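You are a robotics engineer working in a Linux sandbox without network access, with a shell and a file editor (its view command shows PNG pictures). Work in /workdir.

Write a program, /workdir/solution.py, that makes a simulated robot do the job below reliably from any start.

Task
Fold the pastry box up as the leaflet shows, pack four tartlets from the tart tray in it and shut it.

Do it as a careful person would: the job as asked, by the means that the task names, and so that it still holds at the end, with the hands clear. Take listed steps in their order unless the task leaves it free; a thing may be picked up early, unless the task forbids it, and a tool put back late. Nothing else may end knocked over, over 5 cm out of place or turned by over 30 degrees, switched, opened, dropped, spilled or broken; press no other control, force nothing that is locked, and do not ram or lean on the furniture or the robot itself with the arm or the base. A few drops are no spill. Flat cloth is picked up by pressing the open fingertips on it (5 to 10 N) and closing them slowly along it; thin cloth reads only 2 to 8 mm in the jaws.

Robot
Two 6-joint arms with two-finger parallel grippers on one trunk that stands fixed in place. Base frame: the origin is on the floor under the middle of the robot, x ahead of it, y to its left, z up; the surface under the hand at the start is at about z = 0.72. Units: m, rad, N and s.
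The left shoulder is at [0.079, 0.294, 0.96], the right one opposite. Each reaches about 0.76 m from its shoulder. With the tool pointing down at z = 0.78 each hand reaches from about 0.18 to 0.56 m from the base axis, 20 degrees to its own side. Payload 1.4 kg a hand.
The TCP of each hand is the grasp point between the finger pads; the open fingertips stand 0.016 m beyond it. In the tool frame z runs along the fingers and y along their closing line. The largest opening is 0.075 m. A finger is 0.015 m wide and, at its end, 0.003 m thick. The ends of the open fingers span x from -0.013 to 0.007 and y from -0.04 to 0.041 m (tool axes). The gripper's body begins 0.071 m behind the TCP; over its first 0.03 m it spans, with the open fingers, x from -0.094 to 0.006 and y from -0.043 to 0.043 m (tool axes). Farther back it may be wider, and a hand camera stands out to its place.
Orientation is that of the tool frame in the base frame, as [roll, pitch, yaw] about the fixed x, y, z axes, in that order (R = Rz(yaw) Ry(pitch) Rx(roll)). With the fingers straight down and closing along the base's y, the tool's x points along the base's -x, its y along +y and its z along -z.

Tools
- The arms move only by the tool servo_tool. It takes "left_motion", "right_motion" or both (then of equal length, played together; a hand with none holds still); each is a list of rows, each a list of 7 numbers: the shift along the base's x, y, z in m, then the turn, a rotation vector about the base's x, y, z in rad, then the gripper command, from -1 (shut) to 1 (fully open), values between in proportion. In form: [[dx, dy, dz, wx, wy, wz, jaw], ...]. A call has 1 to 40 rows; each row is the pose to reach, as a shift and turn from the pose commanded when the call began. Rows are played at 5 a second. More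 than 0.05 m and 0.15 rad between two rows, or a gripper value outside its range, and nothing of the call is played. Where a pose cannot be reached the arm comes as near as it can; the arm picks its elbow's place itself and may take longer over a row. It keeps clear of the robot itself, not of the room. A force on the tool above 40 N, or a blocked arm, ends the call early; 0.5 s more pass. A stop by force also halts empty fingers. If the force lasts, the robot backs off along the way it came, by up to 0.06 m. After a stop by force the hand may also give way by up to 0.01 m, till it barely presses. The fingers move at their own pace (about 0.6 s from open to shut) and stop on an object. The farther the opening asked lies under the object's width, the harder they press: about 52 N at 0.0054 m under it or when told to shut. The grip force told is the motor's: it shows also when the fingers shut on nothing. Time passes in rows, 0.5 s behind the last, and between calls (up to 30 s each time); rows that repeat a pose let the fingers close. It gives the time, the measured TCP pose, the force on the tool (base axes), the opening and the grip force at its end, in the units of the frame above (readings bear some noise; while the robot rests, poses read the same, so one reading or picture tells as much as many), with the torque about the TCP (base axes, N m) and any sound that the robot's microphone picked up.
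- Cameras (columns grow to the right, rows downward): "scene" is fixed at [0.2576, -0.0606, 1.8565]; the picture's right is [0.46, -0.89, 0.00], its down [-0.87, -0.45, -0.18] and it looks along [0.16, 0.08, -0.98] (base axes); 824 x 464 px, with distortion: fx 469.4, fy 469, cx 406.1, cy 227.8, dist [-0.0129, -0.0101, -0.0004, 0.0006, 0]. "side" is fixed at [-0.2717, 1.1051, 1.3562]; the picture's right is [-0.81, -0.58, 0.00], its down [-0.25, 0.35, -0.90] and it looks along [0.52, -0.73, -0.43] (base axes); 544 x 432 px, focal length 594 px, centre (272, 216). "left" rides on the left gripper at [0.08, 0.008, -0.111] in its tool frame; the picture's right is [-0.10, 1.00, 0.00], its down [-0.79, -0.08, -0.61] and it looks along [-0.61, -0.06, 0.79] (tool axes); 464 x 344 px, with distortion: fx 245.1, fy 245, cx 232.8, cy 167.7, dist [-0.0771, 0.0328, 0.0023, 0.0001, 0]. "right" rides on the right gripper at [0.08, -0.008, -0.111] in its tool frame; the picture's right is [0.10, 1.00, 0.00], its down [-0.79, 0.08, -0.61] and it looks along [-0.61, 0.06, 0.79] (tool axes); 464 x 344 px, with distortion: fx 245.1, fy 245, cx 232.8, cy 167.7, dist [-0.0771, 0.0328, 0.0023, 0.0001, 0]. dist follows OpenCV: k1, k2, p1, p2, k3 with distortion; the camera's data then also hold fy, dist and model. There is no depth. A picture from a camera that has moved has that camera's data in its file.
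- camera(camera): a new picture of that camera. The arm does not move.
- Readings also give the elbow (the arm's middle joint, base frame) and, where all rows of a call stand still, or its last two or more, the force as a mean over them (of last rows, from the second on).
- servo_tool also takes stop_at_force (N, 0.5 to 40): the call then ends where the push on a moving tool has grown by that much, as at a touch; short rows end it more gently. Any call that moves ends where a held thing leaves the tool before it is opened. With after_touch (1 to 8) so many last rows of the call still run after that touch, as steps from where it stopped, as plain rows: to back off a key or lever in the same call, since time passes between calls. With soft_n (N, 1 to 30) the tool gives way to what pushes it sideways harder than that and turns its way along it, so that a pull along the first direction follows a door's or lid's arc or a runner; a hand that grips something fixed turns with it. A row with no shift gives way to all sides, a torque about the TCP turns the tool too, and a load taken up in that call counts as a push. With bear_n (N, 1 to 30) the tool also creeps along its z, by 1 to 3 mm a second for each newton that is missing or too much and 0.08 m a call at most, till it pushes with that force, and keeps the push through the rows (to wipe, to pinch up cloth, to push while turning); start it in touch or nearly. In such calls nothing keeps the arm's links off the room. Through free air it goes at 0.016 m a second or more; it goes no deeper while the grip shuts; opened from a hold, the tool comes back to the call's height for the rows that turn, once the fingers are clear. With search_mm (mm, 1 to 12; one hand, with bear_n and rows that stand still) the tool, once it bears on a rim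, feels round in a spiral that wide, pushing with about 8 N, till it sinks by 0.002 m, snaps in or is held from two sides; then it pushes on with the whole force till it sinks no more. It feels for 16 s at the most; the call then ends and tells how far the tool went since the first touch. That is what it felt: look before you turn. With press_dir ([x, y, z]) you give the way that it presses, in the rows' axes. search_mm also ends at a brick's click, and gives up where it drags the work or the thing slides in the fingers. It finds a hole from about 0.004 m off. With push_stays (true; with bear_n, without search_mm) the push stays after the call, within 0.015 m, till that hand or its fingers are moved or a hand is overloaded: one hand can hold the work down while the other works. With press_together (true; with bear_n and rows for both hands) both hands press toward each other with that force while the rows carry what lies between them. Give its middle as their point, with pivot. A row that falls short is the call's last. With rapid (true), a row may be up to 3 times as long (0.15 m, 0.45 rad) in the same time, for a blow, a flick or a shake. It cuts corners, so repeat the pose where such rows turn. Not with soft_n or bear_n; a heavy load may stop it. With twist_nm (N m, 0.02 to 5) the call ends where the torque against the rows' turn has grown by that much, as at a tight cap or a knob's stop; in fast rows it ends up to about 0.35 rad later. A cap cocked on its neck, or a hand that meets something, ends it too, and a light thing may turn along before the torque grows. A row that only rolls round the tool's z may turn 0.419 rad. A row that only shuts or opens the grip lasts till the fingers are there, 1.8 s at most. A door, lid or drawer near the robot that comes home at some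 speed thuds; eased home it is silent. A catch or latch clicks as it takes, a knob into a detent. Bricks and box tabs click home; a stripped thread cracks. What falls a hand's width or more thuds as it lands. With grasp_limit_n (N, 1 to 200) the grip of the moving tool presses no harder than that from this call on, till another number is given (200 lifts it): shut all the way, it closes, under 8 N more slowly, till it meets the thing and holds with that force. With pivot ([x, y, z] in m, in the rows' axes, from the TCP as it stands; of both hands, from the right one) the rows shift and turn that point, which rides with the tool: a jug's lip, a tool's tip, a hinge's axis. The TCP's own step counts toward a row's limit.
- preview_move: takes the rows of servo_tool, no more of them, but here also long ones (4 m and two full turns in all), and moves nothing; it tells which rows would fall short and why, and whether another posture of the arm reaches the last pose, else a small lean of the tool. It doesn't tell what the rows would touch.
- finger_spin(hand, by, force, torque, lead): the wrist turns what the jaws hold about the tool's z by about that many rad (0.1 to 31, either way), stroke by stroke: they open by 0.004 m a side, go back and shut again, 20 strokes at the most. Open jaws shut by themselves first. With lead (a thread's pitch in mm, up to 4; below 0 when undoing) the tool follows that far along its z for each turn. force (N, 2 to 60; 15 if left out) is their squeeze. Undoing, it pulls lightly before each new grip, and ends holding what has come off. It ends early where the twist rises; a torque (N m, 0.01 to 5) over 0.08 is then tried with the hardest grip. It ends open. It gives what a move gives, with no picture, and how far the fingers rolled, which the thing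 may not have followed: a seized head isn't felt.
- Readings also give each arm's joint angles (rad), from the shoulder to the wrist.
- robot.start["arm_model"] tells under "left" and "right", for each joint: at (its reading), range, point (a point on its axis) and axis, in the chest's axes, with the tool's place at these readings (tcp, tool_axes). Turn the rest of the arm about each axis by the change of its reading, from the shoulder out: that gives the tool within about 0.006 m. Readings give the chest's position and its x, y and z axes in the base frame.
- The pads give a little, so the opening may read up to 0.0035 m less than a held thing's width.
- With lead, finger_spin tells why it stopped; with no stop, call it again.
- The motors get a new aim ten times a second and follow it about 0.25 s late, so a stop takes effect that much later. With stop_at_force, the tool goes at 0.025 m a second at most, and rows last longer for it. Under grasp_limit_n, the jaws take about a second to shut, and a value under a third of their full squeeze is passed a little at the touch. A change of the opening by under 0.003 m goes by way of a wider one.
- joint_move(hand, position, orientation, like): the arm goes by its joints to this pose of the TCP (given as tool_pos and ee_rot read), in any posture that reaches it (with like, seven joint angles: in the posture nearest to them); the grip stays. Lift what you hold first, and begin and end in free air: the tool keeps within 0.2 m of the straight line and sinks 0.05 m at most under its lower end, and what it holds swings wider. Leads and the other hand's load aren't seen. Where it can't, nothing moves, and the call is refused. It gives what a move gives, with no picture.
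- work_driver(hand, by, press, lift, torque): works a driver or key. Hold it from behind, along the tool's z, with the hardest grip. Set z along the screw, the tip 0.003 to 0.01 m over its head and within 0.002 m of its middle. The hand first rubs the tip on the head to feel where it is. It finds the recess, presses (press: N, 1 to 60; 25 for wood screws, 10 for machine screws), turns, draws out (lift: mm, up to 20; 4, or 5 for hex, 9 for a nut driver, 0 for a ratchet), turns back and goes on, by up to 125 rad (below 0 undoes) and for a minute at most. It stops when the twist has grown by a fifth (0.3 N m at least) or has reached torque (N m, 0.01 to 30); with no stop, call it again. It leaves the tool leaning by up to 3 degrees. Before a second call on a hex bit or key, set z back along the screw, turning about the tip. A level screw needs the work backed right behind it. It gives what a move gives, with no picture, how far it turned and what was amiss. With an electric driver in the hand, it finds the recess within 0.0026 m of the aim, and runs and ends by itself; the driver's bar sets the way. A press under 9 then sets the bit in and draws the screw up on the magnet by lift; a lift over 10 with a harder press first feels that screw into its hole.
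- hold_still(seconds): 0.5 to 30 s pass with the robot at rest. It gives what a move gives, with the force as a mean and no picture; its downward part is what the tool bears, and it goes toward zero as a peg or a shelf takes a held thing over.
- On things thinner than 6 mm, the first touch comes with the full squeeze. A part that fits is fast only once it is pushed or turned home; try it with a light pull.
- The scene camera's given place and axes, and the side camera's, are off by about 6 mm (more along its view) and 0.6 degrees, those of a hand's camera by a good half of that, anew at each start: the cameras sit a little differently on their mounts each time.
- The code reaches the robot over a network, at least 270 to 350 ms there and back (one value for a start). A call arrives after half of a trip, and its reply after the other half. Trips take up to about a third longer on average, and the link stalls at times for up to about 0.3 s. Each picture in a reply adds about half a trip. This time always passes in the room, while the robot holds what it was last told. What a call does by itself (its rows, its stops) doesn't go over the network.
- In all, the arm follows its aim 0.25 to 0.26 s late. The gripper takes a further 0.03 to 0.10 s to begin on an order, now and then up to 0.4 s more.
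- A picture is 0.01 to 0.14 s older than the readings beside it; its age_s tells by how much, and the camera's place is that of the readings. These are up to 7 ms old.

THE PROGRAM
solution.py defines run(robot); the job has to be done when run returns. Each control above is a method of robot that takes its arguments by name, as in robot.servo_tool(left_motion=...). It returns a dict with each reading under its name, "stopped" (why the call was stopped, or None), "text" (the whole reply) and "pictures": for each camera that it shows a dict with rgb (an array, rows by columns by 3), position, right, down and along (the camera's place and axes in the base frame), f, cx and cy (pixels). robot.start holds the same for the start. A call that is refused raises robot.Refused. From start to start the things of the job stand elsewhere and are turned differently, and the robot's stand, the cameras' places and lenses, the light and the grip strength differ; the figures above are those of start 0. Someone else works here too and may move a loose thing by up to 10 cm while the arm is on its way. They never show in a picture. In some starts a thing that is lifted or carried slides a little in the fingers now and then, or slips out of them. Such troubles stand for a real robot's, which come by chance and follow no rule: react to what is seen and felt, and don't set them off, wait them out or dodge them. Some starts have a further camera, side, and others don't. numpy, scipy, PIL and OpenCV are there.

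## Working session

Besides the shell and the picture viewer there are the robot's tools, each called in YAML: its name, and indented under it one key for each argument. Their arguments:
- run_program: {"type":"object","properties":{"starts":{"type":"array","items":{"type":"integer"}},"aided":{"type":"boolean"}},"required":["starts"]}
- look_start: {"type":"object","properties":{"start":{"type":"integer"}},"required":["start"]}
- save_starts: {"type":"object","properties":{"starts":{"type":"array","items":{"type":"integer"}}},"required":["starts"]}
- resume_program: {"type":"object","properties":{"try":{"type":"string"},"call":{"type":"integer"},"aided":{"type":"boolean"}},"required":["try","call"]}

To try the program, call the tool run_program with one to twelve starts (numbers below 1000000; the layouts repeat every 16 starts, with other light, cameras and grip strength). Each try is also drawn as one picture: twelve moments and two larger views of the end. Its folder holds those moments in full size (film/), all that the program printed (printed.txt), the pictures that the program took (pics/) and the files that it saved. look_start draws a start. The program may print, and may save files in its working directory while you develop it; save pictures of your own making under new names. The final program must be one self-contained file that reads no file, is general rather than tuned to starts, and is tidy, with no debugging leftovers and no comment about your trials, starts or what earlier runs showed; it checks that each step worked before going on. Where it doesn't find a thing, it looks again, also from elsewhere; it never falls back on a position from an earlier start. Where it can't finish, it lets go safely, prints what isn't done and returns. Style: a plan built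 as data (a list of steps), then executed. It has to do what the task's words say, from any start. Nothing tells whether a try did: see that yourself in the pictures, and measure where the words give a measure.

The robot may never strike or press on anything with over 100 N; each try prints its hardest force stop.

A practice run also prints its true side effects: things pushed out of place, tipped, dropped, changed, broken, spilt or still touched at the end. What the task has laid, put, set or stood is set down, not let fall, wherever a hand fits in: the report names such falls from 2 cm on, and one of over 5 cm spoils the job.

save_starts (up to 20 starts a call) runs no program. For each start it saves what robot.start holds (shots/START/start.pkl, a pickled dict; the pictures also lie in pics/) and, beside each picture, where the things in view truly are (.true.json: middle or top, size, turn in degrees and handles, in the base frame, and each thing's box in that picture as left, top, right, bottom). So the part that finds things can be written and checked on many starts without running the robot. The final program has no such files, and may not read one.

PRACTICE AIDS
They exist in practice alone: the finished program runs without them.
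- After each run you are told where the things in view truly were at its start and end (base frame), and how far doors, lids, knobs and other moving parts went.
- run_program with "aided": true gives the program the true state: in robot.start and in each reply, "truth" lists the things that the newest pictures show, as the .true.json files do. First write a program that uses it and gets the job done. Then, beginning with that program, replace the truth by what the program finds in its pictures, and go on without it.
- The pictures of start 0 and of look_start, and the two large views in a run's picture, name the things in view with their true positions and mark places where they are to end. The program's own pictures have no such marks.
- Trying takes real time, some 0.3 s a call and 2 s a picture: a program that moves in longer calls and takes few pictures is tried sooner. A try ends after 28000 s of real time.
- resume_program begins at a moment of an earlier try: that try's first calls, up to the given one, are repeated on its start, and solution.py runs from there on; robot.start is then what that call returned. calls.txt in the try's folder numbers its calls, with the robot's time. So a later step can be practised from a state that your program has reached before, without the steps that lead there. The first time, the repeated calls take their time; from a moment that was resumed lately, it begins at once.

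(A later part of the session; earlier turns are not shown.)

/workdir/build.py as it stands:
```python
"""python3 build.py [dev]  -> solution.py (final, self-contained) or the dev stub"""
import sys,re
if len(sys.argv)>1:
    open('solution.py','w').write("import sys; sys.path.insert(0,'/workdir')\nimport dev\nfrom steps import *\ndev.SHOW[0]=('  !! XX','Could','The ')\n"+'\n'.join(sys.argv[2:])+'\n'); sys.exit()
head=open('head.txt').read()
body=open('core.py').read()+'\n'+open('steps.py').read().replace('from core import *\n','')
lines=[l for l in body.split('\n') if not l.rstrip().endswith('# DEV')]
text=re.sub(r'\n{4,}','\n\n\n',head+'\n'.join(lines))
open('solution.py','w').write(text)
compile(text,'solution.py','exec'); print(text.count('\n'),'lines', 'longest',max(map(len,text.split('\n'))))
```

```bash
cd /workdir; sed -n 420,800p steps.py
```

```text
        self.survey(hand, (s * 70, e * 50), {side: angle, ear: 30})

    def raise_side(self, side, ear, place, then):
        place, then = self.off_tray(place, 18), self.off_tray(then, 18)
        for _ in range(6):
            if self.belief[ear] < 17:
                self.pinch_up(ear)
            elif abs(self.belief["box"][2] - place[2]) > 50:
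                self.turn_round(ear, place)
            elif self.belief[side] < 40:
                self.lever_up(side, ear, place, then)

    def holds(self, hand):
        """Whether a hand that was told to shut has card between its fingers."""
        return self.opening(hand) > 0.8

    def check_hold(self, hand):
        """Back out if the card is not between the fingers."""
        if not self.holds(hand):
            pose, self.holder = self.pose(hand), None if self.holder == hand else self.holder
            self.move(80, **{hand: [pose @ shift(z=-50)]})
            raise Failed("the card is not in the fingers")

    def bend(self, name, peaks, firsts, depth, seconds, place=None):
        """Clamp a raised flap at some depth from its crease, turn it to a peak and hold it there to take a set."""
        _, point, axis, _ = PANELS[name]
        place = place and self.off_tray(place)
        out, start = np.degrees(np.arctan2(axis[0], -axis[1])), self.belief[name]

        def held(angle, flip, pitch, along):
            at = point + depth * np.array([cos(out), sin(out)]) + along * np.array(axis)
            return grip(self.frames(**{name: angle}), name, at, out + pitch, flip) @ shift(-2)

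        def path(peak, first, *how):
            near = held(first, *how)
            wide = near @ shift(y=-how[0] * 18 * sin(first - start))
            return [(wide @ shift(z=-45), 46), (wide, 46), (near, 0), near] + [
                held(angle, *how) for angle in np.linspace(first, peak, 5)[1:]]
        hand, peak, *how = self.choose(path, [
            (hand, peak, max(start, first), flip, pitch, along) for peak in peaks for first in firsts
            for pitch in (0, 15, -15, 30, -30, 45, -45) for along in (0, -40, 40) for hand in HANDS for flip in (1, -1)], 2)
        self.travel(hand, path(peak, *how)[0][0], 46, over=50)
        self.inspect(hand)
        legs = path(peak, *how)
        self.move(60, **{hand: legs[:4]})
        dbg(self, "clamped", hand)  # DEV
        self.check_hold(hand)
        self.move(80, **{hand: legs[4:]})
        self.wait(seconds)
        dbg(self, "turned", hand)  # DEV
        self.check_hold(hand)
        rest = held(kept(peak), *how[1:])
        self.move(100, **{hand: [held((peak + kept(peak)) / 2, *how[1:]), rest]})
        if place is not None:
            self.carry(hand, place)
        self.move(100, **{hand: [(rest, 30), rest, rest @ shift(z=-70 + depth)]})
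        for ear in (ear for ear in CREASES if PANELS[ear][0] == name):
            self.belief.expect(ear, 0, 6)
        self.inspect(hand, {name: kept(peak)})

    def hold(self, hand, at, force=14):
        """Pin the bottom of the box with shut fingers."""
        if self.holder == hand:
            return
        self.let_go()

        def path(heading, lean, aside):
            pose = self.leaning(hand, [*at, CARD][:3], heading, lean, aside)
            return [Leg(shift(z=60) @ pose, 0), shift(z=3) @ pose, Leg(pose, 0, (0, 0, -force))]
        own = (90 if hand == "left" else 270) - self.belief["box"][2]
        aside = (own - self.bearing(hand, at) + 180) % 360 - 180
        _, *how = self.choose(path, [(hand, own + (90 if hand == "left" else -90), lean, part * aside)
                                     for lean in (30, 38, 45) for part in (1, 0.5, 0)])
        self.travel(hand, path(*how)[0].pose, 0)
        self.inspect(hand)
        self.move(80, **{hand: path(*how)[1:]})
        self.holder = hand
        dbg(self, "pinned", hand)  # DEV

    def hold_front(self, place, hand="right"):
        """Clamp the locked front wall, take the box to a place, and hold it down there."""
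        def path(x, pitch, flip):
            pose = shift(y=3.5) @ grip(self.frames(), "FW", (x, -110), pitch - 90, flip) @ shift(-2)
            return [(shift(z=55) @ pose, 30), (pose, 30), (pose, 0), pose, Leg(about(pose[:3, 3], x=-3) @ pose, 0, (0, 0, -6))]
        if self.holder == hand:
            pressing = self.goal[hand]
            if np.allclose(place, self.target, atol=5):
                return
        else:
            self.let_go()
            _, *how = self.choose(path, [(hand, x, pitch, flip) for pitch in (0, -15, -30) for x in (0, -25) for flip in (1, -1)],
                                  place=place)
            self.travel(hand, *path(*how)[0], over=70)
            self.inspect(hand)
            self.settle(hand)
            *legs, pressing = path(*how)
            self.move(60, **{hand: legs[1:]}, grasp_limit_n=25)
            dbg(self, "clamped", hand)  # DEV
            self.check_hold(hand)
            self.move(60, **{hand: [pressing]})
            self.holder = hand
        self.park(other(hand))
        self.move(60, **{hand: [pressing.pose]})
        self.carry(hand, place)
        self.settle(hand)
        self.move(60, **{hand: [pressing]})
        dbg(self, "holding", hand)  # DEV
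        self.check_hold(hand)

    def let_go(self):
        """The hand that holds the box down, if there is one, lets go of it."""
        hand, self.holder = self.holder, None
        if hand:
            pose, jaw = self.goal[hand].pose, max(self.jaw[hand], 40 * self.holds(hand))
            self.move(80, **{hand: [pose, (pose, jaw), pose, shift(z=70) @ pose]})

    def sweep(self, hand, name, place, options, peak, force, seconds, gap):
        """Push a flap round its crease with a finger, and hold it there so that it takes a set.

        place(angle, gap, *option) is the leg that brings the finger to the flap, or near it, at that angle.
        """
        def path(*how):
            def pressing(angle):
                push = force * max(angle - start + 20, KEPT * angle) / 70
                return place(angle, 0, *how)._replace(push=push * self.frames(**{name: angle})[NAMES.index(name)][:3, 2])

            def above(leg):
                return leg._replace(pose=shift(z=55 - apply(leg.pose, leg.point)[2]) @ leg.pose)
            start = self.belief[name]
            first, last = place(start - 8, 11, *how), place(KEPT_HELD * peak, 10, *how)
            back = [place(angle, 0, *how) for angle in np.linspace(peak, KEPT_HELD * peak, 4)[1:]]
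            return [above(first), first, *map(pressing, np.linspace(start, peak, 2 + int((peak - start) / 15)))], [
                *back, last, above(last)]
        _, *how = self.choose(lambda *how: path(*how)[0], [(hand, *option) for option in options], 5, lambda _, *how: gap(path(*how)[0]))
        self.travel(hand, *path(*how)[0][0][:2], over=55)
        self.inspect(hand)
        there, back = path(*how)
        self.move(90, **{hand: there[:2]})
        self.move(50, **{hand: there[2:]})
        dbg(self, "swept", hand)  # DEV
        self.settle(hand, within=2)
        self.wait(seconds)
        dbg(self, "held", hand)  # DEV
        self.move(120, **{hand: back})
        self.inspect(hand, {name: KEPT_HELD * peak}, {name: self.belief[name]})

    def fold_ear(self, hand, ear, goal):
        s, e = np.sign(PANELS[ear][3][1])

        def place(angle, gap, heading, lean):
            frames = self.frames(**{ear: angle})
            at = apply(frames[NAMES.index(ear)], (s * 98, e * 117, 0))
            return Leg(touch(frames, ear, self.leaning(hand, [*at[:2], 16], heading + s * e * (angle - 70) / 2, lean), SHUT_FINGERS, gap), 0)

        def gap(legs):
            return min(card_gap(self.frames(), apply(leg.pose, SHUT_FINGERS), [PANELS[ear][0]]).min() for leg in legs[2:]) - 6
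        toward = np.degrees(np.arctan2(-e * cos(70), s * sin(70)))
        options = [(toward + turned, lean) for lean in (0, 10, 20, 30) for turned in (0, 25, -25, 50, -50, 75, -75, 100, -100)]
        self.hold(other(hand), (0, -45 if e > 0 else 40))
        self.sweep(hand, ear, place, options, goal / KEPT_HELD, 1.3, 4, gap)

    def tip_over(self, wall, place):
        """Clamp a side and tip the box over the crease of its front or back wall, so that the table bends the wall."""
        self.let_go()
        e, place = np.sign(PANELS[wall][1][1]), self.off_tray(place)

        def tipped(angle):
            return about((0, e * 86.5, CARD / 2), x=-e * angle)

        def path(peak, side, flip, pitch, y):
            s = np.sign(PANELS[side][1][0])
            near = grip(self.frames(), side, (s * 93, y), 90 - s * (90 + pitch), flip) @ shift(-2)
            crease = apply(inverse(near), (s * 60, e * 86.5, 0))
            return [(shift(z=45) @ near, 30), (near, 30), (near, 0), near] + [
                Leg(shift(y=-e * min(angle, 32) / 4) @ tipped(angle) @ near, 0, (0, 0, -4), crease) for angle in np.linspace(0, peak, 6)]

        def gap(hand, peak, *how):
            return min(self.clearance(hand, leg.pose, tipped(angle) @ self.frames(**{wall: angle}))
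                       for leg, angle in zip(path(peak, *how)[5:], np.linspace(0, peak, 6)[1:]))
        hand, *how = self.choose(path, [(hand, peak, side, flip, -e * pitch, -e * y) for peak in (80, 72, 64, 56) for y in (0, 50)
                                        for pitch in (30, 15, 0) for side in ("LS", "RS") for hand in HANDS for flip in (1, -1)], 2, gap, place)
        self.travel(hand, path(*how)[0][0], 30, over=50)
        self.inspect(hand)
        legs = path(*how)
        self.move(60, **{hand: legs[:4]})
        dbg(self, "clamped", hand)  # DEV
        self.check_hold(hand)
        self.carry(hand, place)
        self.check_hold(hand)
        self.move(80, **{hand: legs[4:]})
        self.wait(5)
        dbg(self, "tipped", hand)  # DEV
        self.check_hold(hand)
        self.move(80, **{hand: legs[:2:-1]})
        dbg(self, "back", hand)  # DEV
        self.move(100, **{hand: [legs[1], legs[1], legs[0]]})
        self.inspect(hand, {wall: 29}, {wall: 0, "WT" if wall == "FW" else "LID": 20})

    def curl_front(self, place):
        """Clamp the inner wall and the wall top together, and bend them up from the front wall, which bears on the table."""
        self.let_go()
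        shy = 2.5

        def at(x, pitch):
            return x, PANELS["WT"][1][1] - shy - 3 * abs(sin(pitch))

        def held(angle, wall, x, pitch, flip):
            return grip(self.frames(FW=wall, WT=angle - wall - 2, IW=2), "IW", at(x, pitch), pitch - 90, flip) @ shift(-2)

        def turning(peak, ahead):
            wall = self.belief["FW"]
            first = wall + self.belief["WT"] + ahead
            return [(angle, np.interp(angle, [wall + 15, max(75, first + 30)], [wall, 0])) for angle in np.linspace(first, peak, 7)]

        def path(peak, ahead, *how):
            near = held(*turning(peak, ahead)[0], *how)
            flap = grip(self.frames(), "IW", at(*how[:2]), -90, 1)
            wide = shift(*apply(flap, finger(0, 0)) - apply(near, finger(0, 0))) @ near
            return [(wide @ shift(z=-60), 30), (wide, 30), (wide, 0), near] + [
                Leg(held(angle, wall, *how), 0, (0, 0, -np.interp(angle, [45, 90], [0, 7]))) for angle, wall in turning(peak, ahead)[1:]]

        def gap(hand, peak, ahead, *how):
            pose, walls = held(peak, 0, *how), ["RS", "LS", "RFE", "LFE"]
            return min(card_gap(self.frames(), apply(pose, SHUT_FINGERS), walls).min(), self.clearance(hand, pose, self.frames(), walls))
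        hand, peak, ahead, *how = self.choose(path, [
            (hand, peak, ahead, x, pitch, flip) for peak in (125, 118, 110) for ahead in (0, 10, 20)
            for pitch, x in ((0, -10), (0, 10), (-15, 0), (15, 0), (-30, 12), (30, -12), (-40, 20), (40, -20))
            for hand in HANDS for flip in (1, -1)], 2, gap)
        self.travel(hand, path(peak, ahead, *how)[0][0], 30, over=70)
        for _ in range(3):
            self.inspect(hand)
            legs = path(peak, ahead, *how)
            self.move(60, **{hand: legs[:2]})
            self.settle(hand, within=0.8)
            dbg(self, "around", hand)  # DEV
            self.move(60, **{hand: legs[2:4]})
            dbg(self, "clamped", hand)  # DEV
            self.check_hold(hand)
            self.move(80, **{hand: legs[4:7]})
            dbg(self, "half", hand)  # DEV
            if apply(self.pose(hand), finger(0, 0))[2] < 22:
                break
            if self.mock: break  # DEV
            self.move(80, **{hand: [*legs[5:2:-1], legs[1], legs[1], legs[0]]})
            self.belief.loosen("FW", 8)
            shy += 2.5
        else:
            raise Failed("the wall top does not bend")
        self.move(80, **{hand: legs[7:]})
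        dbg(self, "turned", hand)  # DEV
        self.wait(6)
        dbg(self, "held", hand)  # DEV
        self.check_hold(hand)
        rest = held(kept(peak) + 25, 25, *how)
        self.move(80, **{hand: [held(peak - 15, 5, *how), rest]})
        dbg(self, "back", hand)  # DEV
        curled = {"FW": 18, "WT": kept(peak) - 6, "IW": 5}
        for name, angle in curled.items():
            self.belief.expect(name, angle, 10)
        place = self.off_tray(place)
        if np.hypot(*(self.belief["box"] - place)[:2]) > 20:
            self.carry(hand, place)
        self.move(100, **{hand: [(rest, 24), rest, rest @ shift(z=-60)]})
        self.curled = True
        self.inspect(hand, curled)

    def roll_front(self, place):
        if not self.clicks:
            if not self.curled:
                self.curl_front(place)
            self.hold("left", (0, 35), 26)
            self.lock_front("right")
        if not self.clicks:
            raise Failed("the tabs did not click")
        for name, angle in LOCKED.items():
            self.belief.expect(name, angle, 1.5)

    def lock_front(self, hand):
        """Raise the front wall with one finger, tip its curled end over the ears with the other, and squeeze it home."""
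        def leg(y, z, lean, jaw, push, heading, pitch):
            tip = finger(-1 if heading == 180 else 1, jaw, -1.5)
            return Leg(shift(0, y, z) @ turn(x=lean) @ tool([0, 0, 0], heading, 0, pitch, tip), jaw, (0, *push), tip)

        def behind(angle):
            wall = self.frames(FW=angle)[NAMES.index("FW")]
            at = apply(wall, (0, -124.5, 0)) + (0, 5.4, -5.9) if angle < 48 else apply(wall, (0, -116.5, 0))
            return at[1], max(4, at[2])

        def stages(*how):
            start = self.belief["FW"]
            y, z = behind(start)
            rising = [leg(*behind(a), 42, 62, (a - start) / 22 * np.array([sin(a), cos(a)]), *how) for a in np.linspace(start, 84, 8)]
            return [[leg(y - 62, z + 60, 42, 62, (0, 0), *how)], [leg(y - 9, z, 42, 62, (0, 0), *how)], rising[:4], rising[4:],
                    [leg(-87, 29, 62, 62, (3, 0), *how)], [leg(-87, 29, 62, SPAN, (3, 0), *how)] * 3]
        _, *how = self.choose(lambda *how: sum(stages(*how), [leg(-90, 26, 0, SPAN, (0, -10), *how)]), [
            (hand, heading, pitch) for heading in (180, 0) for pitch in (0, 10, -10, 20, -20, 30, -30)], 4)
        self.travel(hand, stages(*how)[0][0].pose, 62, over=75)
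        self.inspect(hand)
        self.clicks += self.mock  # DEV
        for legs in stages(*how)[1:]:
            self.follow(hand, legs, 16)
        self.curled = self.opening(hand) < SPAN + 4
        if self.curled and self.tip_inner_wall(hand, lambda *row: leg(*row, *how)):
            self.squeeze_home(hand, lambda *row: leg(*row, *how))
        self.move(80, **{hand: [(self.goal[hand].pose, 50), leg(-100, 80, 10, 50, (0, 0), *how)]}, grasp_limit_n=200)
        self.inspect(hand, *[LOCKED] if self.clicks else UNLOCKED[not self.curled])

    def fingertip(self, hand):
        return apply(self.pose(hand), self.goal[hand].point)

    def follow(self, hand, legs, limit):
        self.move(50, **{hand: legs})
        self.settle(hand, within=2, limit=limit)
        dbg(self, f"aim {f0(apply(legs[-1].pose, legs[-1].point)[1:])} has {f0(self.fingertip(hand))}", hand)  # DEV

    def tip_inner_wall(self, hand, leg):
        """Roll the inner finger down on the inner wall and press it into the box. Returns whether it went down.

        Ears that stand high are dragged in under it; pressing sets them lower, and easing off lets them spring back.
        """
        y = self.fingertip(hand)[1] - 1
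        for presses in (8, 11), (8, 11, 14), (8, 12, 16, 19, 22):
            self.follow(hand, [leg(y, 29, 38, SPAN, (3, 0))], 16)
            self.move(50, **{hand: [leg(y, 29, 22, SPAN, (1, -3)), leg(y, 29, 5, SPAN, (-1, -6))]})
            dbg(self, f"rolled has {f0(self.fingertip(hand))}", hand)  # DEV
            self.trim[hand][:2] = 0
            for press in presses:
                for _ in range(3):
                    height = self.fingertip(hand)[2]
                    if height < 15:
                        return True
                    jaw = np.interp(height, [18, 23, 27, 31], [16, 22, 28, SPAN])
                    self.move(50, **{hand: [leg(y, min(25, height - 4), 0, jaw, (-0.5, -press))] * 3})
                    dbg(self, f"press {press} has {f0(self.fingertip(hand))}", hand)  # DEV
                    if self.fingertip(hand)[2] > min(26, height - 1):
                        break
            if self.fingertip(hand)[2] < 21:
                return True
        return False

    def squeeze_home(self, hand, leg):
        """Squeeze the doubled wall, and slide down it with eased fingers, till its tabs click into the bottom."""
        self.trim[hand] *= 0
        for k, (squeeze, press) in enumerate([(12, 16), (12, 16), (16, 21), (8, 12), (20, 24), (14, 20)]):
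            self.move(40, **{hand: [leg(-88.5, 22 if k else 8, 0, 10, (0, 0))._replace(jaw=0)] * 7}, grasp_limit_n=squeeze if k else 40)
            dbg(self, "squeezed", hand)  # DEV
            self.curled = self.opening(hand) > 5
            if k and self.curled and not self.clicks:
                self.move(40, **{hand: [leg(-88.5, 12, 0, 10, (0, -press))._replace(jaw=0)] * 5})
                dbg(self, "slid", hand)  # DEV
            if self.clicks or not self.curled:
                return
            self.move(60, **{hand: [leg(-88.5, z, 0, 10, (0, 0))._replace(jaw=17) for z in (8, 8, 26)]})

    def turn_flap(self, name, panel, grips, peaks, aheads=(0,), lifts=((0, 0),), hand="left"):
        """Clamp a panel that stands free, and turn it round a crease to a peak; the lid is lifted or lowered to suit."""
        def shape(angle, lift):
            return self.frames(**{"BW": self.belief["BW"] + lift, name: angle})

        def held(angle, lift, x, y, back, flip):
            return grip(shape(angle, lift), panel, (x, y), back, flip) @ shift(-2)

        def path(peak, ahead, first, last, *how):
            start = self.belief[name]
            near = held(start + ahead, first, *how)
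            wide = shift(*apply(held(start, 0, *how), finger(0, 0)) - apply(near, finger(0, 0))) @ near
            return [(wide @ shift(z=-45), 36), (wide, 36), (wide, 0), wide, near] + [
                held(*turned, *how) for turned in np.linspace((start + ahead, first), (peak, last), 7)[1:]]

        def gap(_, peak, ahead, first, last, *how):
            return 9 if card_gap(shape(peak, last), apply(held(peak, last, *how), SHUT_FINGERS), ["LID"]).min() > -1 else -9
        _, peak, ahead, first, last, *how = self.choose(path, [
            (hand, peak, ahead, *lift, *how) for peak in peaks for ahead in aheads for lift in lifts for how in grips], 3, gap)
        outside = path(peak, ahead, first, last, *how)[0][0]
        self.travel(hand, outside, 36)
        self.inspect(hand)
        legs = path(peak, ahead, first, last, *how)
        self.move(60, **{hand: legs[:2]})
        self.settle(hand)
        self.move(60, **{hand: [legs[2]] * 2 + legs[3:4]})
        dbg(self, "clamped", hand)  # DEV
```

```bash
cd /workdir; sed -n 800,1200p steps.py
```

```text
        dbg(self, "clamped", hand)  # DEV
        self.check_hold(hand)
        self.move(80, **{hand: legs[4:]})
        dbg(self, "turned", hand)  # DEV
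        self.settle(hand, within=2)
        self.wait(10 if peak >= peaks[2] else 3)
        dbg(self, "held", hand)  # DEV
        self.check_hold(hand)
        *back, rest = [held(*turned, *how) for turned in np.linspace((peak, last), (kept(peak), 0), 4)[1:]]
        self.move(100, **{hand: [*back, rest]})
        dbg(self, "back", hand)  # DEV
        self.move(100, **{hand: [(rest, 24), rest, rest @ shift(z=-45)]})
        self.belief.loosen("BW", 4)
        self.inspect(hand, {name: kept(peak)})

    def height(self):
        return on_panels(self.frames(), RIM_PANEL, RIM_POINT)[:, 2].max()

    def raise_lid(self, place):
        self.hold_front(self.off_tray(place))
        self.turn_flap("BW", "TUCK", [(x, 296, 90 + pitch, flip) for pitch in (0, 15, -15, 30) for x in (0, -30, 30)
                                      for flip in (1, -1)], (100, 92, 86), (0, 15))

    def fold_wing(self, wing, place):
        self.hold_front(self.off_tray(place))
        s = np.sign(PANELS[wing][1][0])
        grips = [(s * 98, 259, 90 - s * out, flip * s) for out, flip in ((30, -1), (15, -1), (45, -1), (45, 1), (60, 1), (0, -1), (-10, -1))]
        for _ in range(3):
            if self.belief[wing] < 84:
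                self.turn_flap(wing, wing, grips, (150, 146, 142, 135, 124, 112, 100), (0, 15), ((0, 0), (10, 20), (20, 25)))

    def fold_tuck(self, place):
        self.hold_front(self.off_tray(place))
        self.turn_flap("TUCK", "TUCK", [(x, 299, 90 + pitch, flip) for pitch in (0, 20, -20, 40, -40) for x in (0, -30, 30)
                                        for flip in (1, -1)], (104, 100, 96), (0, 15), ((0, 0), (0, -10), (0, -20)))

    def bring_to_tray(self, place):
        self.hold_front(self.off_tray(place, 16, (-0.4, 1, 0)))
        self.let_go()

    def tartlets(self, camera):
        """The tartlets that a camera sees, in the box frame."""
        view = self.view(camera)
        keepview(self, view)  # DEV
        return [apply(inverse(self.belief.box()), [*at, TABLE])[:2] for at in find_tartlets(view, self.belief.eye(view))]

    def count_tartlets(self, hand="right"):
        """Find the tartlets that are in the box and those that are not; a hand looks for any that the scene hides."""
        self.park(hand)
        known = self.tartlets("scene")
        for spot in [*[self.belief["box"][:2]] * (self.target is not None), *self.loose, *LOOKOUTS[hand]]:
            at = self.in_box(standing(*spot, 0))[:2, 3]
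            if len(known) < 4 and all(np.linalg.norm(at - old) > 30 for old in known):
                self.hover(hand, at, 140)
                known += [at for at in self.tartlets(hand) if all(np.linalg.norm(at - old) > 45 for old in known)]
        self.packed = [at for at in known if abs(at).max() < 85]
        self.loose = [apply(self.belief.box(), [*at, 0])[:2] for at in known if abs(at).max() >= 85]
        print("tartlets", [f0(a) for a in self.packed], [f0(a) for a in self.loose])  # DEV

    def pack(self, count):
        misses = 0
        for _ in range(2 * count):
            self.survey("right", (0, 0))
            self.count_tartlets()
            if len(self.packed) >= count or not self.loose:
                break
            misses = 0 if self.pack_one(20 - 7 * (misses % 2)) else misses + 1
            if self.mock: return  # DEV
        if len(self.packed) < count:
            raise Failed(f"{len(self.packed)} tartlets are in the box")

    def pack_one(self, depth, hand="right"):
        """Take the farthest loose tartlet and set it down in a free corner of the box. Returns whether it was carried."""
        def held(at, height, tilt, turned):
            return tool([*at, height], self.bearing(hand, at) + turned, 0, tilt, PADS)

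        def room(pose, opening, others):
            points = apply(pose, np.r_[finger_points(1, opening), finger_points(-1, opening)])
            return min(card_gap(self.frames(), points, CREASES).min(), self.clearance(hand, pose, self.frames()), *(
                np.maximum(np.linalg.norm(points[:, :2] - at, axis=1) - 27, points[:, 2] - 22).min() for at in others))

        def best(at, tilt, opening, others):
            def merit(turned):
                poses = [held(at, height, tilt, turned) for height in (20, 66)]
                return min(self.slack(hand, poses), room(poses[0], opening, others), 6) - abs(turned) / 100
            return max((merit(turned), turned) for turned in range(-90, 91, 15) if abs(turned * tilt) <= 1200)

        def free(slot):
            return min([58, *(np.linalg.norm(slot - at) for at in packed)]) + np.linalg.norm(slot - home) / 100

        def carries():
            if self.mock: return True  # DEV
            return 40 < self.opening(hand) < 62
        home, packed = self.in_box(shift(*shoulder(hand)))[:2, 3], self.packed
        *others, at = sorted((self.in_box(standing(*at, 0))[:2, 3] for at in self.loose), key=lambda at: np.linalg.norm(at - home))
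        slot = max(SLOTS, key=free)
        if free(slot) < 56:
            slot = max((np.array(at, float) for at in itertools.product(range(-45, 46, 9), range(-41, 50, 9))), key=free)
        picks = {tilt: best(at, tilt, 74, others) for tilt in range(0, 51, 5)}
        puts = {tilt: best(slot, tilt, 64, packed) for tilt in range(0, 46, 5)}
        tilt, lean = max(((a, b) for a in picks for b in puts if abs(a - b) <= 10),
                         key=lambda ab: min(picks[ab[0]][0], puts[ab[1]][0]) - ab[0] / 50 - abs(ab[0] - ab[1]) / 3)
        pick, put = picks[tilt][1], puts[lean][1]
        print("choose", f0(at), f0(slot), tilt, lean, pick, put, f"{picks[tilt][0]:.0f} {puts[lean][0]:.0f}")  # DEV
        self.travel(hand, held(at, 66, tilt, pick), 75, over=70)
        for _ in range(3):
            near = min(self.tartlets(hand), key=lambda found: np.linalg.norm(found - at), default=None)
            if self.mock: near = at  # DEV
            if near is None or np.linalg.norm(near - at) > 45:
                return False
            dbg(self, f"tart {f0(near)} was {f0(at)} true {true_tart(self, near)}", hand, pt=PADS)  # DEV
            at, moved = near, np.linalg.norm(near - at)
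            if moved < 12:
                break
            self.move(**{hand: [held(at, 66, tilt, pick)] * 2})
        self.move(100, **{hand: [held(at, 42, tilt, pick)]})
        self.settle(hand)
        self.move(50, **{hand: [held(at, depth, tilt, pick)] * 2})
        dbg(self, "around", hand)  # DEV
        self.move(50, **{hand: [(held(at, depth, tilt, pick), 0)] * 8}, grasp_limit_n=6)
        dbg(self, f"gripped {true_tart(self, at)}", hand)  # DEV
        if carries():
            self.move(100, **{hand: [held(at, 64, tilt, pick), held(slot, 64, lean, put)]})
            self.settle(hand)
            dbg(self, f"over {true_tart(self, slot)}", hand)  # DEV
        if not carries():
            self.move(60, **{hand: [(self.pose(hand), 70), shift(z=50) @ self.pose(hand)]})
            return False
        down = held(slot, 19, lean, put)
        self.move(50, **{hand: [down, Leg(down, None, (0, 0, -1)), Leg(down, None, (0, 0, -1))]})
        self.settle(hand)
        dbg(self, f"down {true_tart(self, slot)}", hand)  # DEV
        self.move(50, **{hand: [(down, 64)] * 4 + [held(slot, 75, lean, put)]})
        dbg(self, f"left {true_tart(self, slot)}", hand)  # DEV
        return True

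    def lid_at(self, angle, **angles):
        """The panels with the lid pushed on to an angle from the table: the back wall yields first."""
        wall = np.interp(angle, [min(self.angle("BW+LID"), 105), 110], [self.belief["BW"], 90])
        return self.frames(BW=wall, LID=angle - wall, **angles)

    def prop(self, hand, y, jaw, stances, push=0.0):
        """Set the fingertips on the table before a wall, as a stop for the box."""
        def path(heading, lean, aside):
            pose, out = turn(y=-aside) @ turn(x=lean) @ tool([0, 0, 0], heading), np.sign(y)
            points = apply(pose, np.r_[finger_points(1, jaw), finger_points(-1, jaw)])
            low = points[points[:, 2] < 38 + points[:, 2].min()]
            pose = shift(0, y - out * (out * low[:, 1]).min(), -low[:, 2].min()) @ pose
            return [(shift(0, 12 * out, 60) @ pose, jaw), shift(0, 9 * out, 6) @ pose, Leg(shift(z=4) @ pose, jaw, (0, push / 2, 0)),
                    Leg(pose, jaw, (0, push / 2, -14)), Leg(pose, jaw, (0, push, -14))]

        def gap(_, *how):
            return min(self.clearance(hand, path(*how)[3].pose, self.lid_at(angle)) for angle in (130, 145, 160)) - 5
        _, *how = self.choose(path, [(hand, *stance) for stance in stances], gap=gap)
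        self.travel(hand, *path(*how)[0])
        self.inspect(hand)
        self.move(80, **{hand: path(*how)[1:3]})
        self.settle(hand)
        self.move(50, **{hand: path(*how)[3:]})
        self.holder = hand
        dbg(self, "propped", hand)  # DEV

    def lower_lid(self, hand="left"):
        """Push the lid over from behind with shut fingers, and keep it nearly shut."""
        def leg(angle, gap, heading, pitch):
            frames = self.lid_at(angle)
            lid, along = frames[NAMES.index("LID")], np.interp(angle, [115, 150], [145, 72])
            pose = shift(*apply(lid, (0, 123.5 + along, 0))) @ turn(x=-40) @ tool([0, 0, 0], heading, 0, pitch)
            return Leg(touch(frames, "LID", pose, SHUT_FINGERS, gap), 0, min(1, (angle - start) / 40) * 130 / along * lid[:3, 2])

        def path(*how):
            behind = leg(start, 12, *how)
            return [behind.pose @ shift(z=-45), behind, *(leg(angle, 0, *how) for angle in np.linspace(start, 160, 12))]
        start = min(self.angle("BW+LID"), 150)
        _, *how = self.choose(path, [(hand, heading, pitch) for pitch in (0, 10, -10, 20, -20, 30, -30) for heading in (180, 0)], 4)
        self.travel(hand, path(*how)[0], 0)
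        self.inspect(hand)
        self.move(70, **{hand: path(*how)[1:]})
        self.settle(hand, within=2)
        dbg(self, "pushed", *HANDS)  # DEV
        self.belief.expect("BW", 90, 2)
        self.belief.expect("LID", 70, 5)

    def fork(self, lift, ahead, below, clear, push, heading, pitch):
        """The leg for two open fingers: one lies on the lid, which stands open by lift, and the other hangs over its front.

        The front fingertip is ahead of the flap's crease and below the lid's face; the hand is rolled by clear to
        lift the other finger off, and it pushes along the lid and into it.
        """
        lid, tip = self.frames(BW=90, LID=90 - lift)[NAMES.index("LID")], finger(-1 if heading == 180 else 1, 75, -1.5)
        lean = np.degrees(np.arcsin(below / 75)) + clear - lift
        return Leg(shift(*apply(lid, (0, 286 + ahead, below))) @ turn(x=lean) @ tool([0, 0, 0], heading, 0, pitch, tip), 75,
                   lid[:3, :3] @ (0, -push[0], push[1]), tip)

    def before_flap(self, gap, force, *how):
        bend = self.belief["TUCK"]
        return self.fork(17, 29 * cos(bend) - 2 + 1.1 * gap, 29 * sin(bend) + 7.5, 0, (force, 1), *how)

    def take_lid(self, hand="right"):
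        """Take the lid over with open fingers: one lies on it, the other stands before its flap. Returns the hand's stance."""
        def path(*how):
            on = self.before_flap(5, 0, *how)
            return [shift(0, -4, 35) @ on.pose, on]
        self.holder = None
        _, *how = self.choose(lambda *how: path(*how) + [self.fork(*row, *how) for row in TUCKING], [
            (hand, heading, pitch) for heading in (180, 0) for pitch in (0, 10, -10, 20, -20, 30, -30)], 4)
        self.holder = other(hand)
        pose = self.goal[hand].pose
        self.move(80, **{hand: [pose, shift(0, -25, 50) @ pose]})
        self.travel(hand, path(*how)[0], 75)
        self.inspect(hand, {"LID": 70})
        self.move(50, **{hand: path(*how)})
        self.settle(hand)
        dbg(self, "forked", *HANDS)  # DEV
        pose, self.holder = self.goal[other(hand)].pose, hand
        self.move(80, **{other(hand): [pose @ shift(z=-50)]})
        return how

    def tuck_in(self, how, hand="right"):
        """Bend the lid's flap in, steer it behind the front wall and press the lid down."""
        self.inspect(hand, {"LID": 73})
        self.move(40, **{hand: [self.before_flap(-1, 2, *how)]})
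        dbg(self, f"touch {f0(apply(self.pose(hand), self.goal[hand].point)[1:])} for {f0(apply(self.goal[hand].pose, self.goal[hand].point)[1:])}", hand)  # DEV
        for k, row in enumerate(TUCKING):
            leg = self.fork(*row, *how)
            self.move(50, **{hand: [leg]})
            dbg(self, f"raw {f0(apply(self.pose(hand), leg.point)[1:])}")  # DEV
            if k not in (0, 3, 5):
                self.settle(hand, within=1.5, limit=10 if k < 7 else 5)
            if k in (2, 4, 7):
                self.trim[hand] *= 0
            if k in (1, 4): self.view(hand)  # DEV
            dbg(self, f"aim {f0(apply(leg.pose, leg.point)[1:])} has {f0(apply(self.pose(hand), leg.point)[1:])} left {f0(self.lag('left')[:3])}", hand)  # DEV
        self.holder, prop = None, self.goal[other(hand)].pose
        self.move(60, **{hand: [leg.pose, shift(0, -15, 80) @ leg.pose], other(hand): [prop, shift(0, 30, 70) @ prop]})

    def shut(self):
        self.prop("right", -90, 0, [(heading, lean, aside) for aside in (0, 15) for lean in (45, 38, 52) for heading in (180, 150, 210)])
        self.lower_lid()
        how = self.take_lid()
        self.prop("left", 82, 70, [(90, -26, 0)], -3)
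        self.tuck_in(how)
        self.belief.expect("LID", 66, 10)
        self.park("left")
        self.wait(8)
        self.hover("right", (0, -60), 150)
        self.inspect("right", {"BW": 87, "LID": 93, "TUCK": 85}, {"BW": 80, "LID": 66, "TUCK": 64})

    def angle(self, creases):
        """The sum of the angles of creases, given as "A+B"."""
        return sum(self.belief[name] for name in creases.split("+"))

    def put_back(self):
        """Take the box back to where it is meant to be, if it has been moved."""
        if self.target is None or self.holder or self.angle("BW+LID") > 100:
            return
        off = self.belief["box"] - self.target
        if np.hypot(*off[:2]) > 35:
            if self.packed:
                self.hold_front(self.target)
                self.let_go()
            else:
                self.slide(self.target)

    def do(self, step):
        """Try a step till its creases have their angles; after a failed try the box is searched for anew."""
        def reached():
            return all(self.angle(creases) >= least for creases, least in step.goal.items())
        for attempt in range(step.tries):
            self.relocated = attempt > 0
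            try:
                if self.relocated:
                    for name in {name for creases in step.goal for name in creases.split("+")}:
                        self.belief.loosen(name, 15)
                    self.belief.loosen("BW", self.belief["BW"] / 4)
                    self.locate()
                    self.survey("left", (0, 0))
                    if step.goal and reached():
                        return
                self.put_back()
                step.action(self, *step.arguments)
                if reached():
                    return
                reason = "the fold did not stay"
            except (Failed, self.robot.Refused) as failure:
                reason = str(failure)
            print("  !!", self.robot.n, step.name, "failed:", reason[:100])  # DEV
        raise Failed(reason)

    def clear_hands(self):
        self.let_go()
        for hand in HANDS:
            try:
                self.park(hand)
            except (Failed, self.robot.Refused) as failure:
                print(f"The {hand} hand is not back at its place: {failure}")


# ------------------------------------------------------------------ the plan
# A goal gives the least angles that creases must have after the step. A place is the box's x, y and turn.

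Step = namedtuple("Step", "name action arguments goal tries", defaults=((), {}, 4))
PLAN = [
    Step("find the blank and the tray", Job.find_things),
    Step("learn how the left arm is off", Job.calibrate, ["left"]),
    Step("slide the blank between the arms", Job.place_blank, [(380, 175)]),
    Step("learn how the right arm is off", Job.calibrate, ["right"]),
    Step("raise the right side", Job.raise_side, ["RS", "RBE", (385, 175, 10), (385, 175, -5)], {"RS": 38}),
    Step("raise the left side", Job.raise_side, ["LS", "LBE", (385, 175, -5), (385, 165, 0)], {"LS": 38}),
    Step("set the right side upright", Job.bend, ["RS", (147, 144, 141, 138), (76, 84), 14, 12], {"RS": 70}),
    Step("set the left side upright", Job.bend, ["LS", (147, 144, 141, 138), (76, 84), 14, 12, (385, 165, 0)], {"LS": 70}),
    Step("fold the left back ear in", Job.fold_ear, ["left", "LBE", 80], {"LBE": 60}),
    Step("fold the right back ear in", Job.fold_ear, ["left", "RBE", 80], {"RBE": 60}),
    Step("fold the left front ear in", Job.fold_ear, ["right", "LFE", 78], {"LFE": 58}),
    Step("fold the right front ear in", Job.fold_ear, ["right", "RFE", 76], {"RFE": 58}),
    Step("raise the front wall", Job.tip_over, ["FW", (385, 165, -14)], {"FW": 12}),
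    Step("roll the inner wall over the ears and lock it", Job.roll_front, [(385, 165, -14)]),
    Step("raise the back wall", Job.tip_over, ["BW", (370, 170, 4)], {"BW": 15}),
    Step("raise the lid", Job.raise_lid, [(385, 175, 20)], {"BW": 30}),
    Step("fold the right wing in", Job.fold_wing, ["RW", (385, 175, 20)], {"RW": 76}),
    Step("fold the left wing in", Job.fold_wing, ["LW", (395, 175, 5)], {"LW": 76}),
    Step("fold the lid's flap in", Job.fold_tuck, [(395, 175, 5)], {"TUCK": 45}),
    Step("bring the box to the tray", Job.bring_to_tray, [(385, 80, 0)]),
    Step("pack four tartlets", Job.pack, [4]),
    Step("shut the lid", Job.shut, [], {"BW+LID": 170}),
]


def run(robot):
    job = Job(robot)
    job = begin(robot, Job)  # DEV
    for k, step in enumerate(PLAN):
        if not job.step <= k <= job.last: continue  # DEV
        try:
            job.do(step)
        except Failed as failure:
            print(f"Could not {step.name}: {failure}. Not done: " + "; ".join(step.name for step in PLAN[k:]) + ".")
            break
        finished(job, k, step)  # DEV
    job.clear_hands()
```

```bash
cd /workdir; python3 build.py dev "dev.LAST[0]=13"; cat solution.py; cat lk.sh; cat t25.py
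```

```text
import sys; sys.path.insert(0,'/workdir')
import dev
from steps import *
dev.SHOW[0]=('  !! XX','Could','The ')
dev.LAST[0]=13
#!/bin/bash
# lk.sh RUN STARTS [N]: lock log, from the first tipping on
for s in ${2//,/ }; do echo "--- $s"; awk '/== step 14/{f=1} f&&/aim -9[0-9] 3/{g=1} g{print}' runs/$1_start$s/all.txt | sed -E 's/\| box [-0-9]+ [-0-9]+ [-0-9]+ y[-0-9]+ t[0-9]+//; s/ (RBE|LBE|BW|LID|RW|LW|TUCK)-?[0-9]+//g; s/\| r [-0-9.]+ [-0-9.]+ [-0-9.]+//; s/ +/ /g; s/aim -?[0-9]+ [0-9]+ //' | head -${3:-20} | cut -c1-105; done
import re,glob,sys
def g(l,n):
    m=re.search(r' '+n+r'(-?\d+)',l.split('| box')[1]) if '| box' in l else None
    return int(m.group(1)) if m else 0
for d in sorted(glob.glob('runs/'+sys.argv[1]+'_*')):
    try: L=open(d+'/all.txt').read().split('\n')
    except: continue
    k=0; o=None; curl=''
    for l in L:
        if re.match(r'choose \w+ (125|118|110) ',l): curl=l[7:]
        if re.match(r'\d+ held',l) and g(l,'WT')>60 and g(l,'FW')<30: curl+=f" pk{g(l,'WT')}/{g(l,'IW')}"
        m=re.match(r'\d+ aim (-\d+) (\d+) has',l)
        if m and g(l,'BW')<10:
            if o is None: o=dict(first=l,n=0,press=0,lfe=0,rfe=0); 
            o['n']+=1
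            if o['n']==3: o['up']=l
            if o['n']==4: o['tip']=l
        if o:
            o['lfe']=max(o['lfe'],g(l,'LFE')); o['rfe']=max(o['rfe'],g(l,'RFE'))
            m=re.match(r'\d+ press (\d+)',l)
            if m: o['press']=m.group(1)
            if 'squeezed' in l or ' see ' in l:
                u=o.get('up',l); t=o.get('tip',l)
                print(d[5:].replace('start',''),f"WT{g(o['first'],'WT')} IW{g(o['first'],'IW')} FW{g(o['first'],'FW')} | up FW{g(u,'FW')} R{g(u,'RS')} L{g(u,'LS')} | tip FW{g(t,'FW')} | e{o['rfe']},{o['lfe']} p{o['press']}",'OK' if 'squeezed' in l else 'JAM',curl); o=None; curl=''
```

run_program:
  starts: [64,65,66,69,72,73,77,67,68,71,74,79]
  aided: true

```text
start 64: the program ran to its end; ended at 880 s after 386 calls; force stops 1, the hardest at 40 N; side effects: none; picture: runs/104_start64/film.png
truly, at the start (base frame, m): pastry box middle [0.398, 0.245, 0.721], turned 11.0 degrees; tartlet middle [0.358, -0.016, 0.733], turned -123.0 degrees; pastry box inside top [0.397, 0.246, 0.723], turned 11.0 degrees; tartlet middle [0.554, -0.133, 0.733], turned -54.0 degrees; tartlet middle [0.427, -0.051, 0.733], turned -100.0 degrees; tartlet middle [0.486, -0.098, 0.733], turned -77.0 degrees; pastry box left side middle [0.299, 0.226, 0.721], turned to 0.0 degrees (shut 90.0, open 0.0); pastry box left front ear middle [0.32, 0.122, 0.721], turned to 0.0 degrees (shut 90.0, open 0.0); pump valve middle [0.32, -0.407, 0.73], turned -90.0 degrees; pastry box front wall middle [0.418, 0.141, 0.721], turned to -0.0 degrees (shut 90.0, open 0.0); pastry box wall top middle [0.422, 0.12, 0.721], turned to 0.0 degrees (shut 90.0, open 0.0); pastry box inner wall middle [0.426, 0.099, 0.721], turned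 to 0.0 degrees (shut 90.0, open 0.0); pastry box left back ear middle [0.28, 0.328, 0.721], turned to 0.0 degrees (shut 90.0, open 0.0); seal ring middle [0.395, -0.407, 0.724], turned -90.0 degrees; seal ring middle [0.395, -0.482, 0.724], turned -90.0 degrees; pastry box back wall middle [0.378, 0.348, 0.721], turned to -0.0 degrees (shut 90.0, open 0.0)
truly, at the end (base frame, m): pastry box middle [0.389, 0.195, 0.722], turned -12.0 degrees; tartlet middle [0.356, -0.022, 0.733], turned -122.0 degrees; pastry box inside top [0.39, 0.197, 0.723], turned -12.0 degrees; tartlet middle [0.555, -0.135, 0.733], turned -52.0 degrees; tartlet middle [0.425, -0.055, 0.733], turned -99.0 degrees; tartlet middle [0.486, -0.102, 0.733], turned -75.0 degrees; pump valve middle [0.32, -0.407, 0.73], turned -90.0 degrees; push bar middle [0.302, -0.65, 0.732], turned -90.0 degrees; pastry box left lid wing middle [0.342, 0.417, 0.724], turned to 0.8 degrees (shut 90.0, open 0.0); seal ring middle [0.395, -0.482, 0.724], turned -90.0 degrees; seal ring middle [0.395, -0.407, 0.724], turned -90.0 degrees; pastry box lid flap middle [0.449, 0.49, 0.725], turned to -0.0 degrees (shut 90.0, open 0.0); pastry box lid middle [0.43, 0.396, 0.723], turned to 1.6 degrees (shut 90.0, open 0.0); pump barrel middle [0.48, -0.407, 0.755], turned -90.0 degrees; pastry box left back ear middle [0.347, 0.291, 0.741], turned to 83.7 degrees (shut 90.0, open 0.0); jam filler base middle [0.459, -0.65, 0.753], turned -90.0 degrees
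truly, parts that move: pastry box left side turns from 90 (shut) to 0 (open) degrees: 0 at the start, -1.3 to 137.3 on the way, 88.1 at the end; pastry box left front ear turns from 90 (shut) to 0 (open) degrees: 0 at the start, -4.1 to 156.6 on the way, 89.6 at the end; pastry box front wall turns from 90 (shut) to 0 (open) degrees: -0 at the start, -0 to 100 on the way, 89.2 at the end; pastry box wall top turns from 90 (shut) to 0 (open) degrees: 0 at the start, 0 to 118.2 on the way, 83.2 at the end; pastry box inner wall turns from 90 (shut) to 0 (open) degrees: 0 at the start, -14.3 to 110 on the way, 95.6 at the end; pastry box left back ear turns from 90 (shut) to 0 (open) degrees: 0 at the start, -4.2 to 161.7 on the way, 83.7 at the end; pastry box back wall turns from 90 (shut) to 0 (open) degrees: -0 at the start, -12.8 to 2.3 on the way, -0.3 at the end; pastry box lid flap turns from 90 (shut) to 0 (open) degrees: 0 at the start, 0 to 0 on the way, -0 at the end

start 65: the program ran to its end; ended at 663 s after 273 calls; force stops 0; side effects: none; picture: runs/104_start65/film.png
truly, at the start (base frame, m): pastry box middle [0.283, 0.138, 0.721], turned 21.0 degrees; tartlet middle [0.472, -0.081, 0.733], turned -27.0 degrees; pastry box inside top [0.282, 0.14, 0.723], turned 21.0 degrees; tartlet middle [0.542, -0.051, 0.733], turned -4.0 degrees; tartlet middle [0.326, -0.127, 0.733], turned -73.0 degrees; tartlet middle [0.397, -0.096, 0.733], turned -50.0 degrees; pastry box right side middle [0.377, 0.174, 0.721], turned to 0.0 degrees (shut 90.0, open 0.0); pastry box right back ear middle [0.339, 0.271, 0.721], turned to 0.0 degrees (shut 90.0, open 0.0); pastry box back wall middle [0.246, 0.237, 0.721], turned to -0.0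 degrees (shut 90.0, open 0.0); pastry box right front ear middle [0.414, 0.074, 0.721], turned to 0.0 degrees (shut 90.0, open 0.0); pastry box front wall middle [0.32, 0.04, 0.721], turned to -0.0 degrees (shut 90.0, open 0.0); pastry box wall top middle [0.328, 0.019, 0.721], turned to 0.0 degrees (shut 90.0, open 0.0); pastry box right lid wing middle [0.294, 0.365, 0.721], turned to 0.0 degrees (shut 90.0, open 0.0); pastry box left side middle [0.189, 0.103, 0.721], turned to 0.0 degrees (shut 90.0, open 0.0); pastry box inner wall middle [0.336, -0.001, 0.721], turned to 0.0 degrees (shut 90.0, open 0.0); pastry box lid middle [0.21, 0.33, 0.721], turned to 0.0 degrees (shut 90.0, open 0.0)
truly, at the end (base frame, m): pastry box middle [0.399, 0.167, 0.722], turned -14.0 degrees; tartlet middle [0.473, -0.087, 0.733], turned -26.0 degrees; pastry box inside top [0.4, 0.169, 0.723], turned -14.0 degrees; tartlet middle [0.543, -0.057, 0.733], turned -3.0 degrees; tartlet middle [0.328, -0.133, 0.733], turned -72.0 degrees; tartlet middle [0.398, -0.102, 0.733], turned -49.0 degrees; seal ring middle [0.295, -0.532, 0.724], turned -90.0 degrees; pump valve middle [0.22, -0.457, 0.73], turned -90.0 degrees; seal ring middle [0.295, -0.457, 0.724], turned -90.0 degrees; pump barrel middle [0.38, -0.457, 0.755], turned -90.0 degrees; pastry box left lid wing middle [0.362, 0.391, 0.722], turned to 0.3 degrees (shut 90.0, open 0.0); hopper lid middle [0.31, -0.357, 0.736], turned -90.0 degrees; piston middle [0.455, -0.532, 0.769], turned -90.0 degrees; push bar middle [0.202, -0.7, 0.732], turned -90.0 degrees; piston middle [0.455, -0.457, 0.769], turned -90.0 degrees; jam filler base middle [0.359, -0.7, 0.753], turned -90.0 degrees
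truly, parts that move: pastry box right side turns from 90 (shut) to 0 (open) degrees: 0 at the start, -0.9 to 146.4 on the way, 88.1 at the end; pastry box right back ear turns from 90 (shut) to 0 (open) degrees: 0 at the start, -27.7 to 159.5 on the way, 82.4 at the end; pastry box back wall turns from 90 (shut) to 0 (open) degrees: -0 at the start, -6.9 to 0.9 on the way, 0 at the end; pastry box right front ear turns from 90 (shut) to 0 (open) degrees: 0 at the start, -24.4 to 150 on the way, 89.4 at the end; pastry box front wall turns from 90 (shut) to 0 (open) degrees: -0 at the start, -0 to 93.6 on the way, 89.3 at the end; pastry box wall top turns from 90 (shut) to 0 (open) degrees: 0 at the start, 0 to 98 on the way, 80.3 at the end; pastry box right lid wing turns from 90 (shut) to 0 (open) degrees: 0 at the start, -0.1 to 4.1 on the way, -0.1 at the end; pastry box left side turns from 90 (shut) to 0 (open) degrees: 0 at the start, -0.2 to 139.6 on the way, 88.1 at the end

start 66: the program ran to its end; ended at 609 s after 241 calls; force stops 0; side effects: none; picture: runs/104_start66/film.png
truly, at the start (base frame, m): pastry box middle [0.46, 0.165, 0.721], turned -7.0 degrees; tartlet middle [0.564, -0.1, 0.733], turned 74.0 degrees; pastry box inside top [0.46, 0.167, 0.723], turned -7.0 degrees; tartlet middle [0.418, -0.059, 0.733], turned 120.0 degrees; tartlet middle [0.489, -0.087, 0.733], turned 97.0 degrees; tartlet middle [0.342, -0.047, 0.733], turned 143.0 degrees; tart tray middle [0.453, -0.073, 0.724], turned 74.0 degrees; pastry box left front ear middle [0.348, 0.072, 0.721], turned to 0.0 degrees (shut 90.0, open 0.0); pastry box left side middle [0.361, 0.177, 0.721], turned to 0.0 degrees (shut 90.0, open 0.0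); hopper lid middle [0.41, -0.357, 0.736], turned -90.0 degrees; pastry box front wall middle [0.448, 0.061, 0.721], turned to -0.0 degrees (shut 90.0, open 0.0); pastry box wall top middle [0.445, 0.039, 0.721], turned to 0.0 degrees (shut 90.0, open 0.0); pastry box inner wall middle [0.442, 0.018, 0.721], turned to 0.0 degrees (shut 90.0, open 0.0); pastry box left back ear middle [0.373, 0.281, 0.721], turned to 0.0 degrees (shut 90.0, open 0.0); pastry box back wall middle [0.473, 0.27, 0.721], turned to -0.0 degrees (shut 90.0, open 0.0); pump valve middle [0.32, -0.457, 0.73], turned -90.0 degrees
truly, at the end (base frame, m): pastry box middle [0.37, 0.186, 0.721], turned -14.0 degrees; tartlet middle [0.564, -0.102, 0.733], turned 77.0 degrees; pastry box inside top [0.37, 0.188, 0.723], turned -14.0 degrees; tartlet middle [0.416, -0.067, 0.733], turned 123.0 degrees; tartlet middle [0.488, -0.093, 0.733], turned 100.0 degrees; tartlet middle [0.34, -0.058, 0.733], turned 146.0 degrees; pump valve middle [0.32, -0.457, 0.73], turned -90.0 degrees; seal ring middle [0.395, -0.532, 0.724], turned -90.0 degrees; pastry box left lid wing middle [0.332, 0.41, 0.722], turned to 0.3 degrees (shut 90.0, open 0.0); seal ring middle [0.395, -0.457, 0.724], turned -90.0 degrees; push bar middle [0.302, -0.7, 0.732], turned -90.0 degrees; pastry box lid flap middle [0.443, 0.478, 0.722], turned to 0.0 degrees (shut 90.0, open 0.0); pump barrel middle [0.48, -0.457, 0.755], turned -90.0 degrees; pastry box lid middle [0.419, 0.385, 0.722], turned to -0.3 degrees (shut 90.0, open 0.0); hopper lid middle [0.41, -0.357, 0.736], turned -90.0 degrees; pastry box left back ear middle [0.331, 0.283, 0.741], turned to 84.1 degrees (shut 90.0, open 0.0)
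truly, parts that move: pastry box left front ear turns from 90 (shut) to 0 (open) degrees: 0 at the start, -1.9 to 153.6 on the way, 89.4 at the end; pastry box left side turns from 90 (shut) to 0 (open) degrees: 0 at the start, -1.2 to 135.8 on the way, 88 at the end; pastry box front wall turns from 90 (shut) to 0 (open) degrees: -0 at the start, -0 to 93.4 on the way, 89.2 at the end; pastry box wall top turns from 90 (shut) to 0 (open) degrees: 0 at the start, 0 to 106.5 on the way, 80.7 at the end; pastry box inner wall turns from 90 (shut) to 0 (open) degrees: 0 at the start, 0 to 110.8 on the way, 98 at the end; pastry box left back ear turns from 90 (shut) to 0 (open) degrees: 0 at the start, -1.5 to 161.3 on the way, 84.1 at the end; pastry box back wall turns from 90 (shut) to 0 (open) degrees: -0 at the start, -1.3 to 1.4 on the way, 0.2 at the end; pastry box left lid wing turns from 90 (shut) to 0 (open) degrees: 0 at the start, 0 to 0.4 on the way, 0.3 at the end

start 69: the program ran to its end; ended at 611 s after 252 calls; force stops 1, the hardest at 40 N; side effects: none; picture: runs/104_start69/film.png
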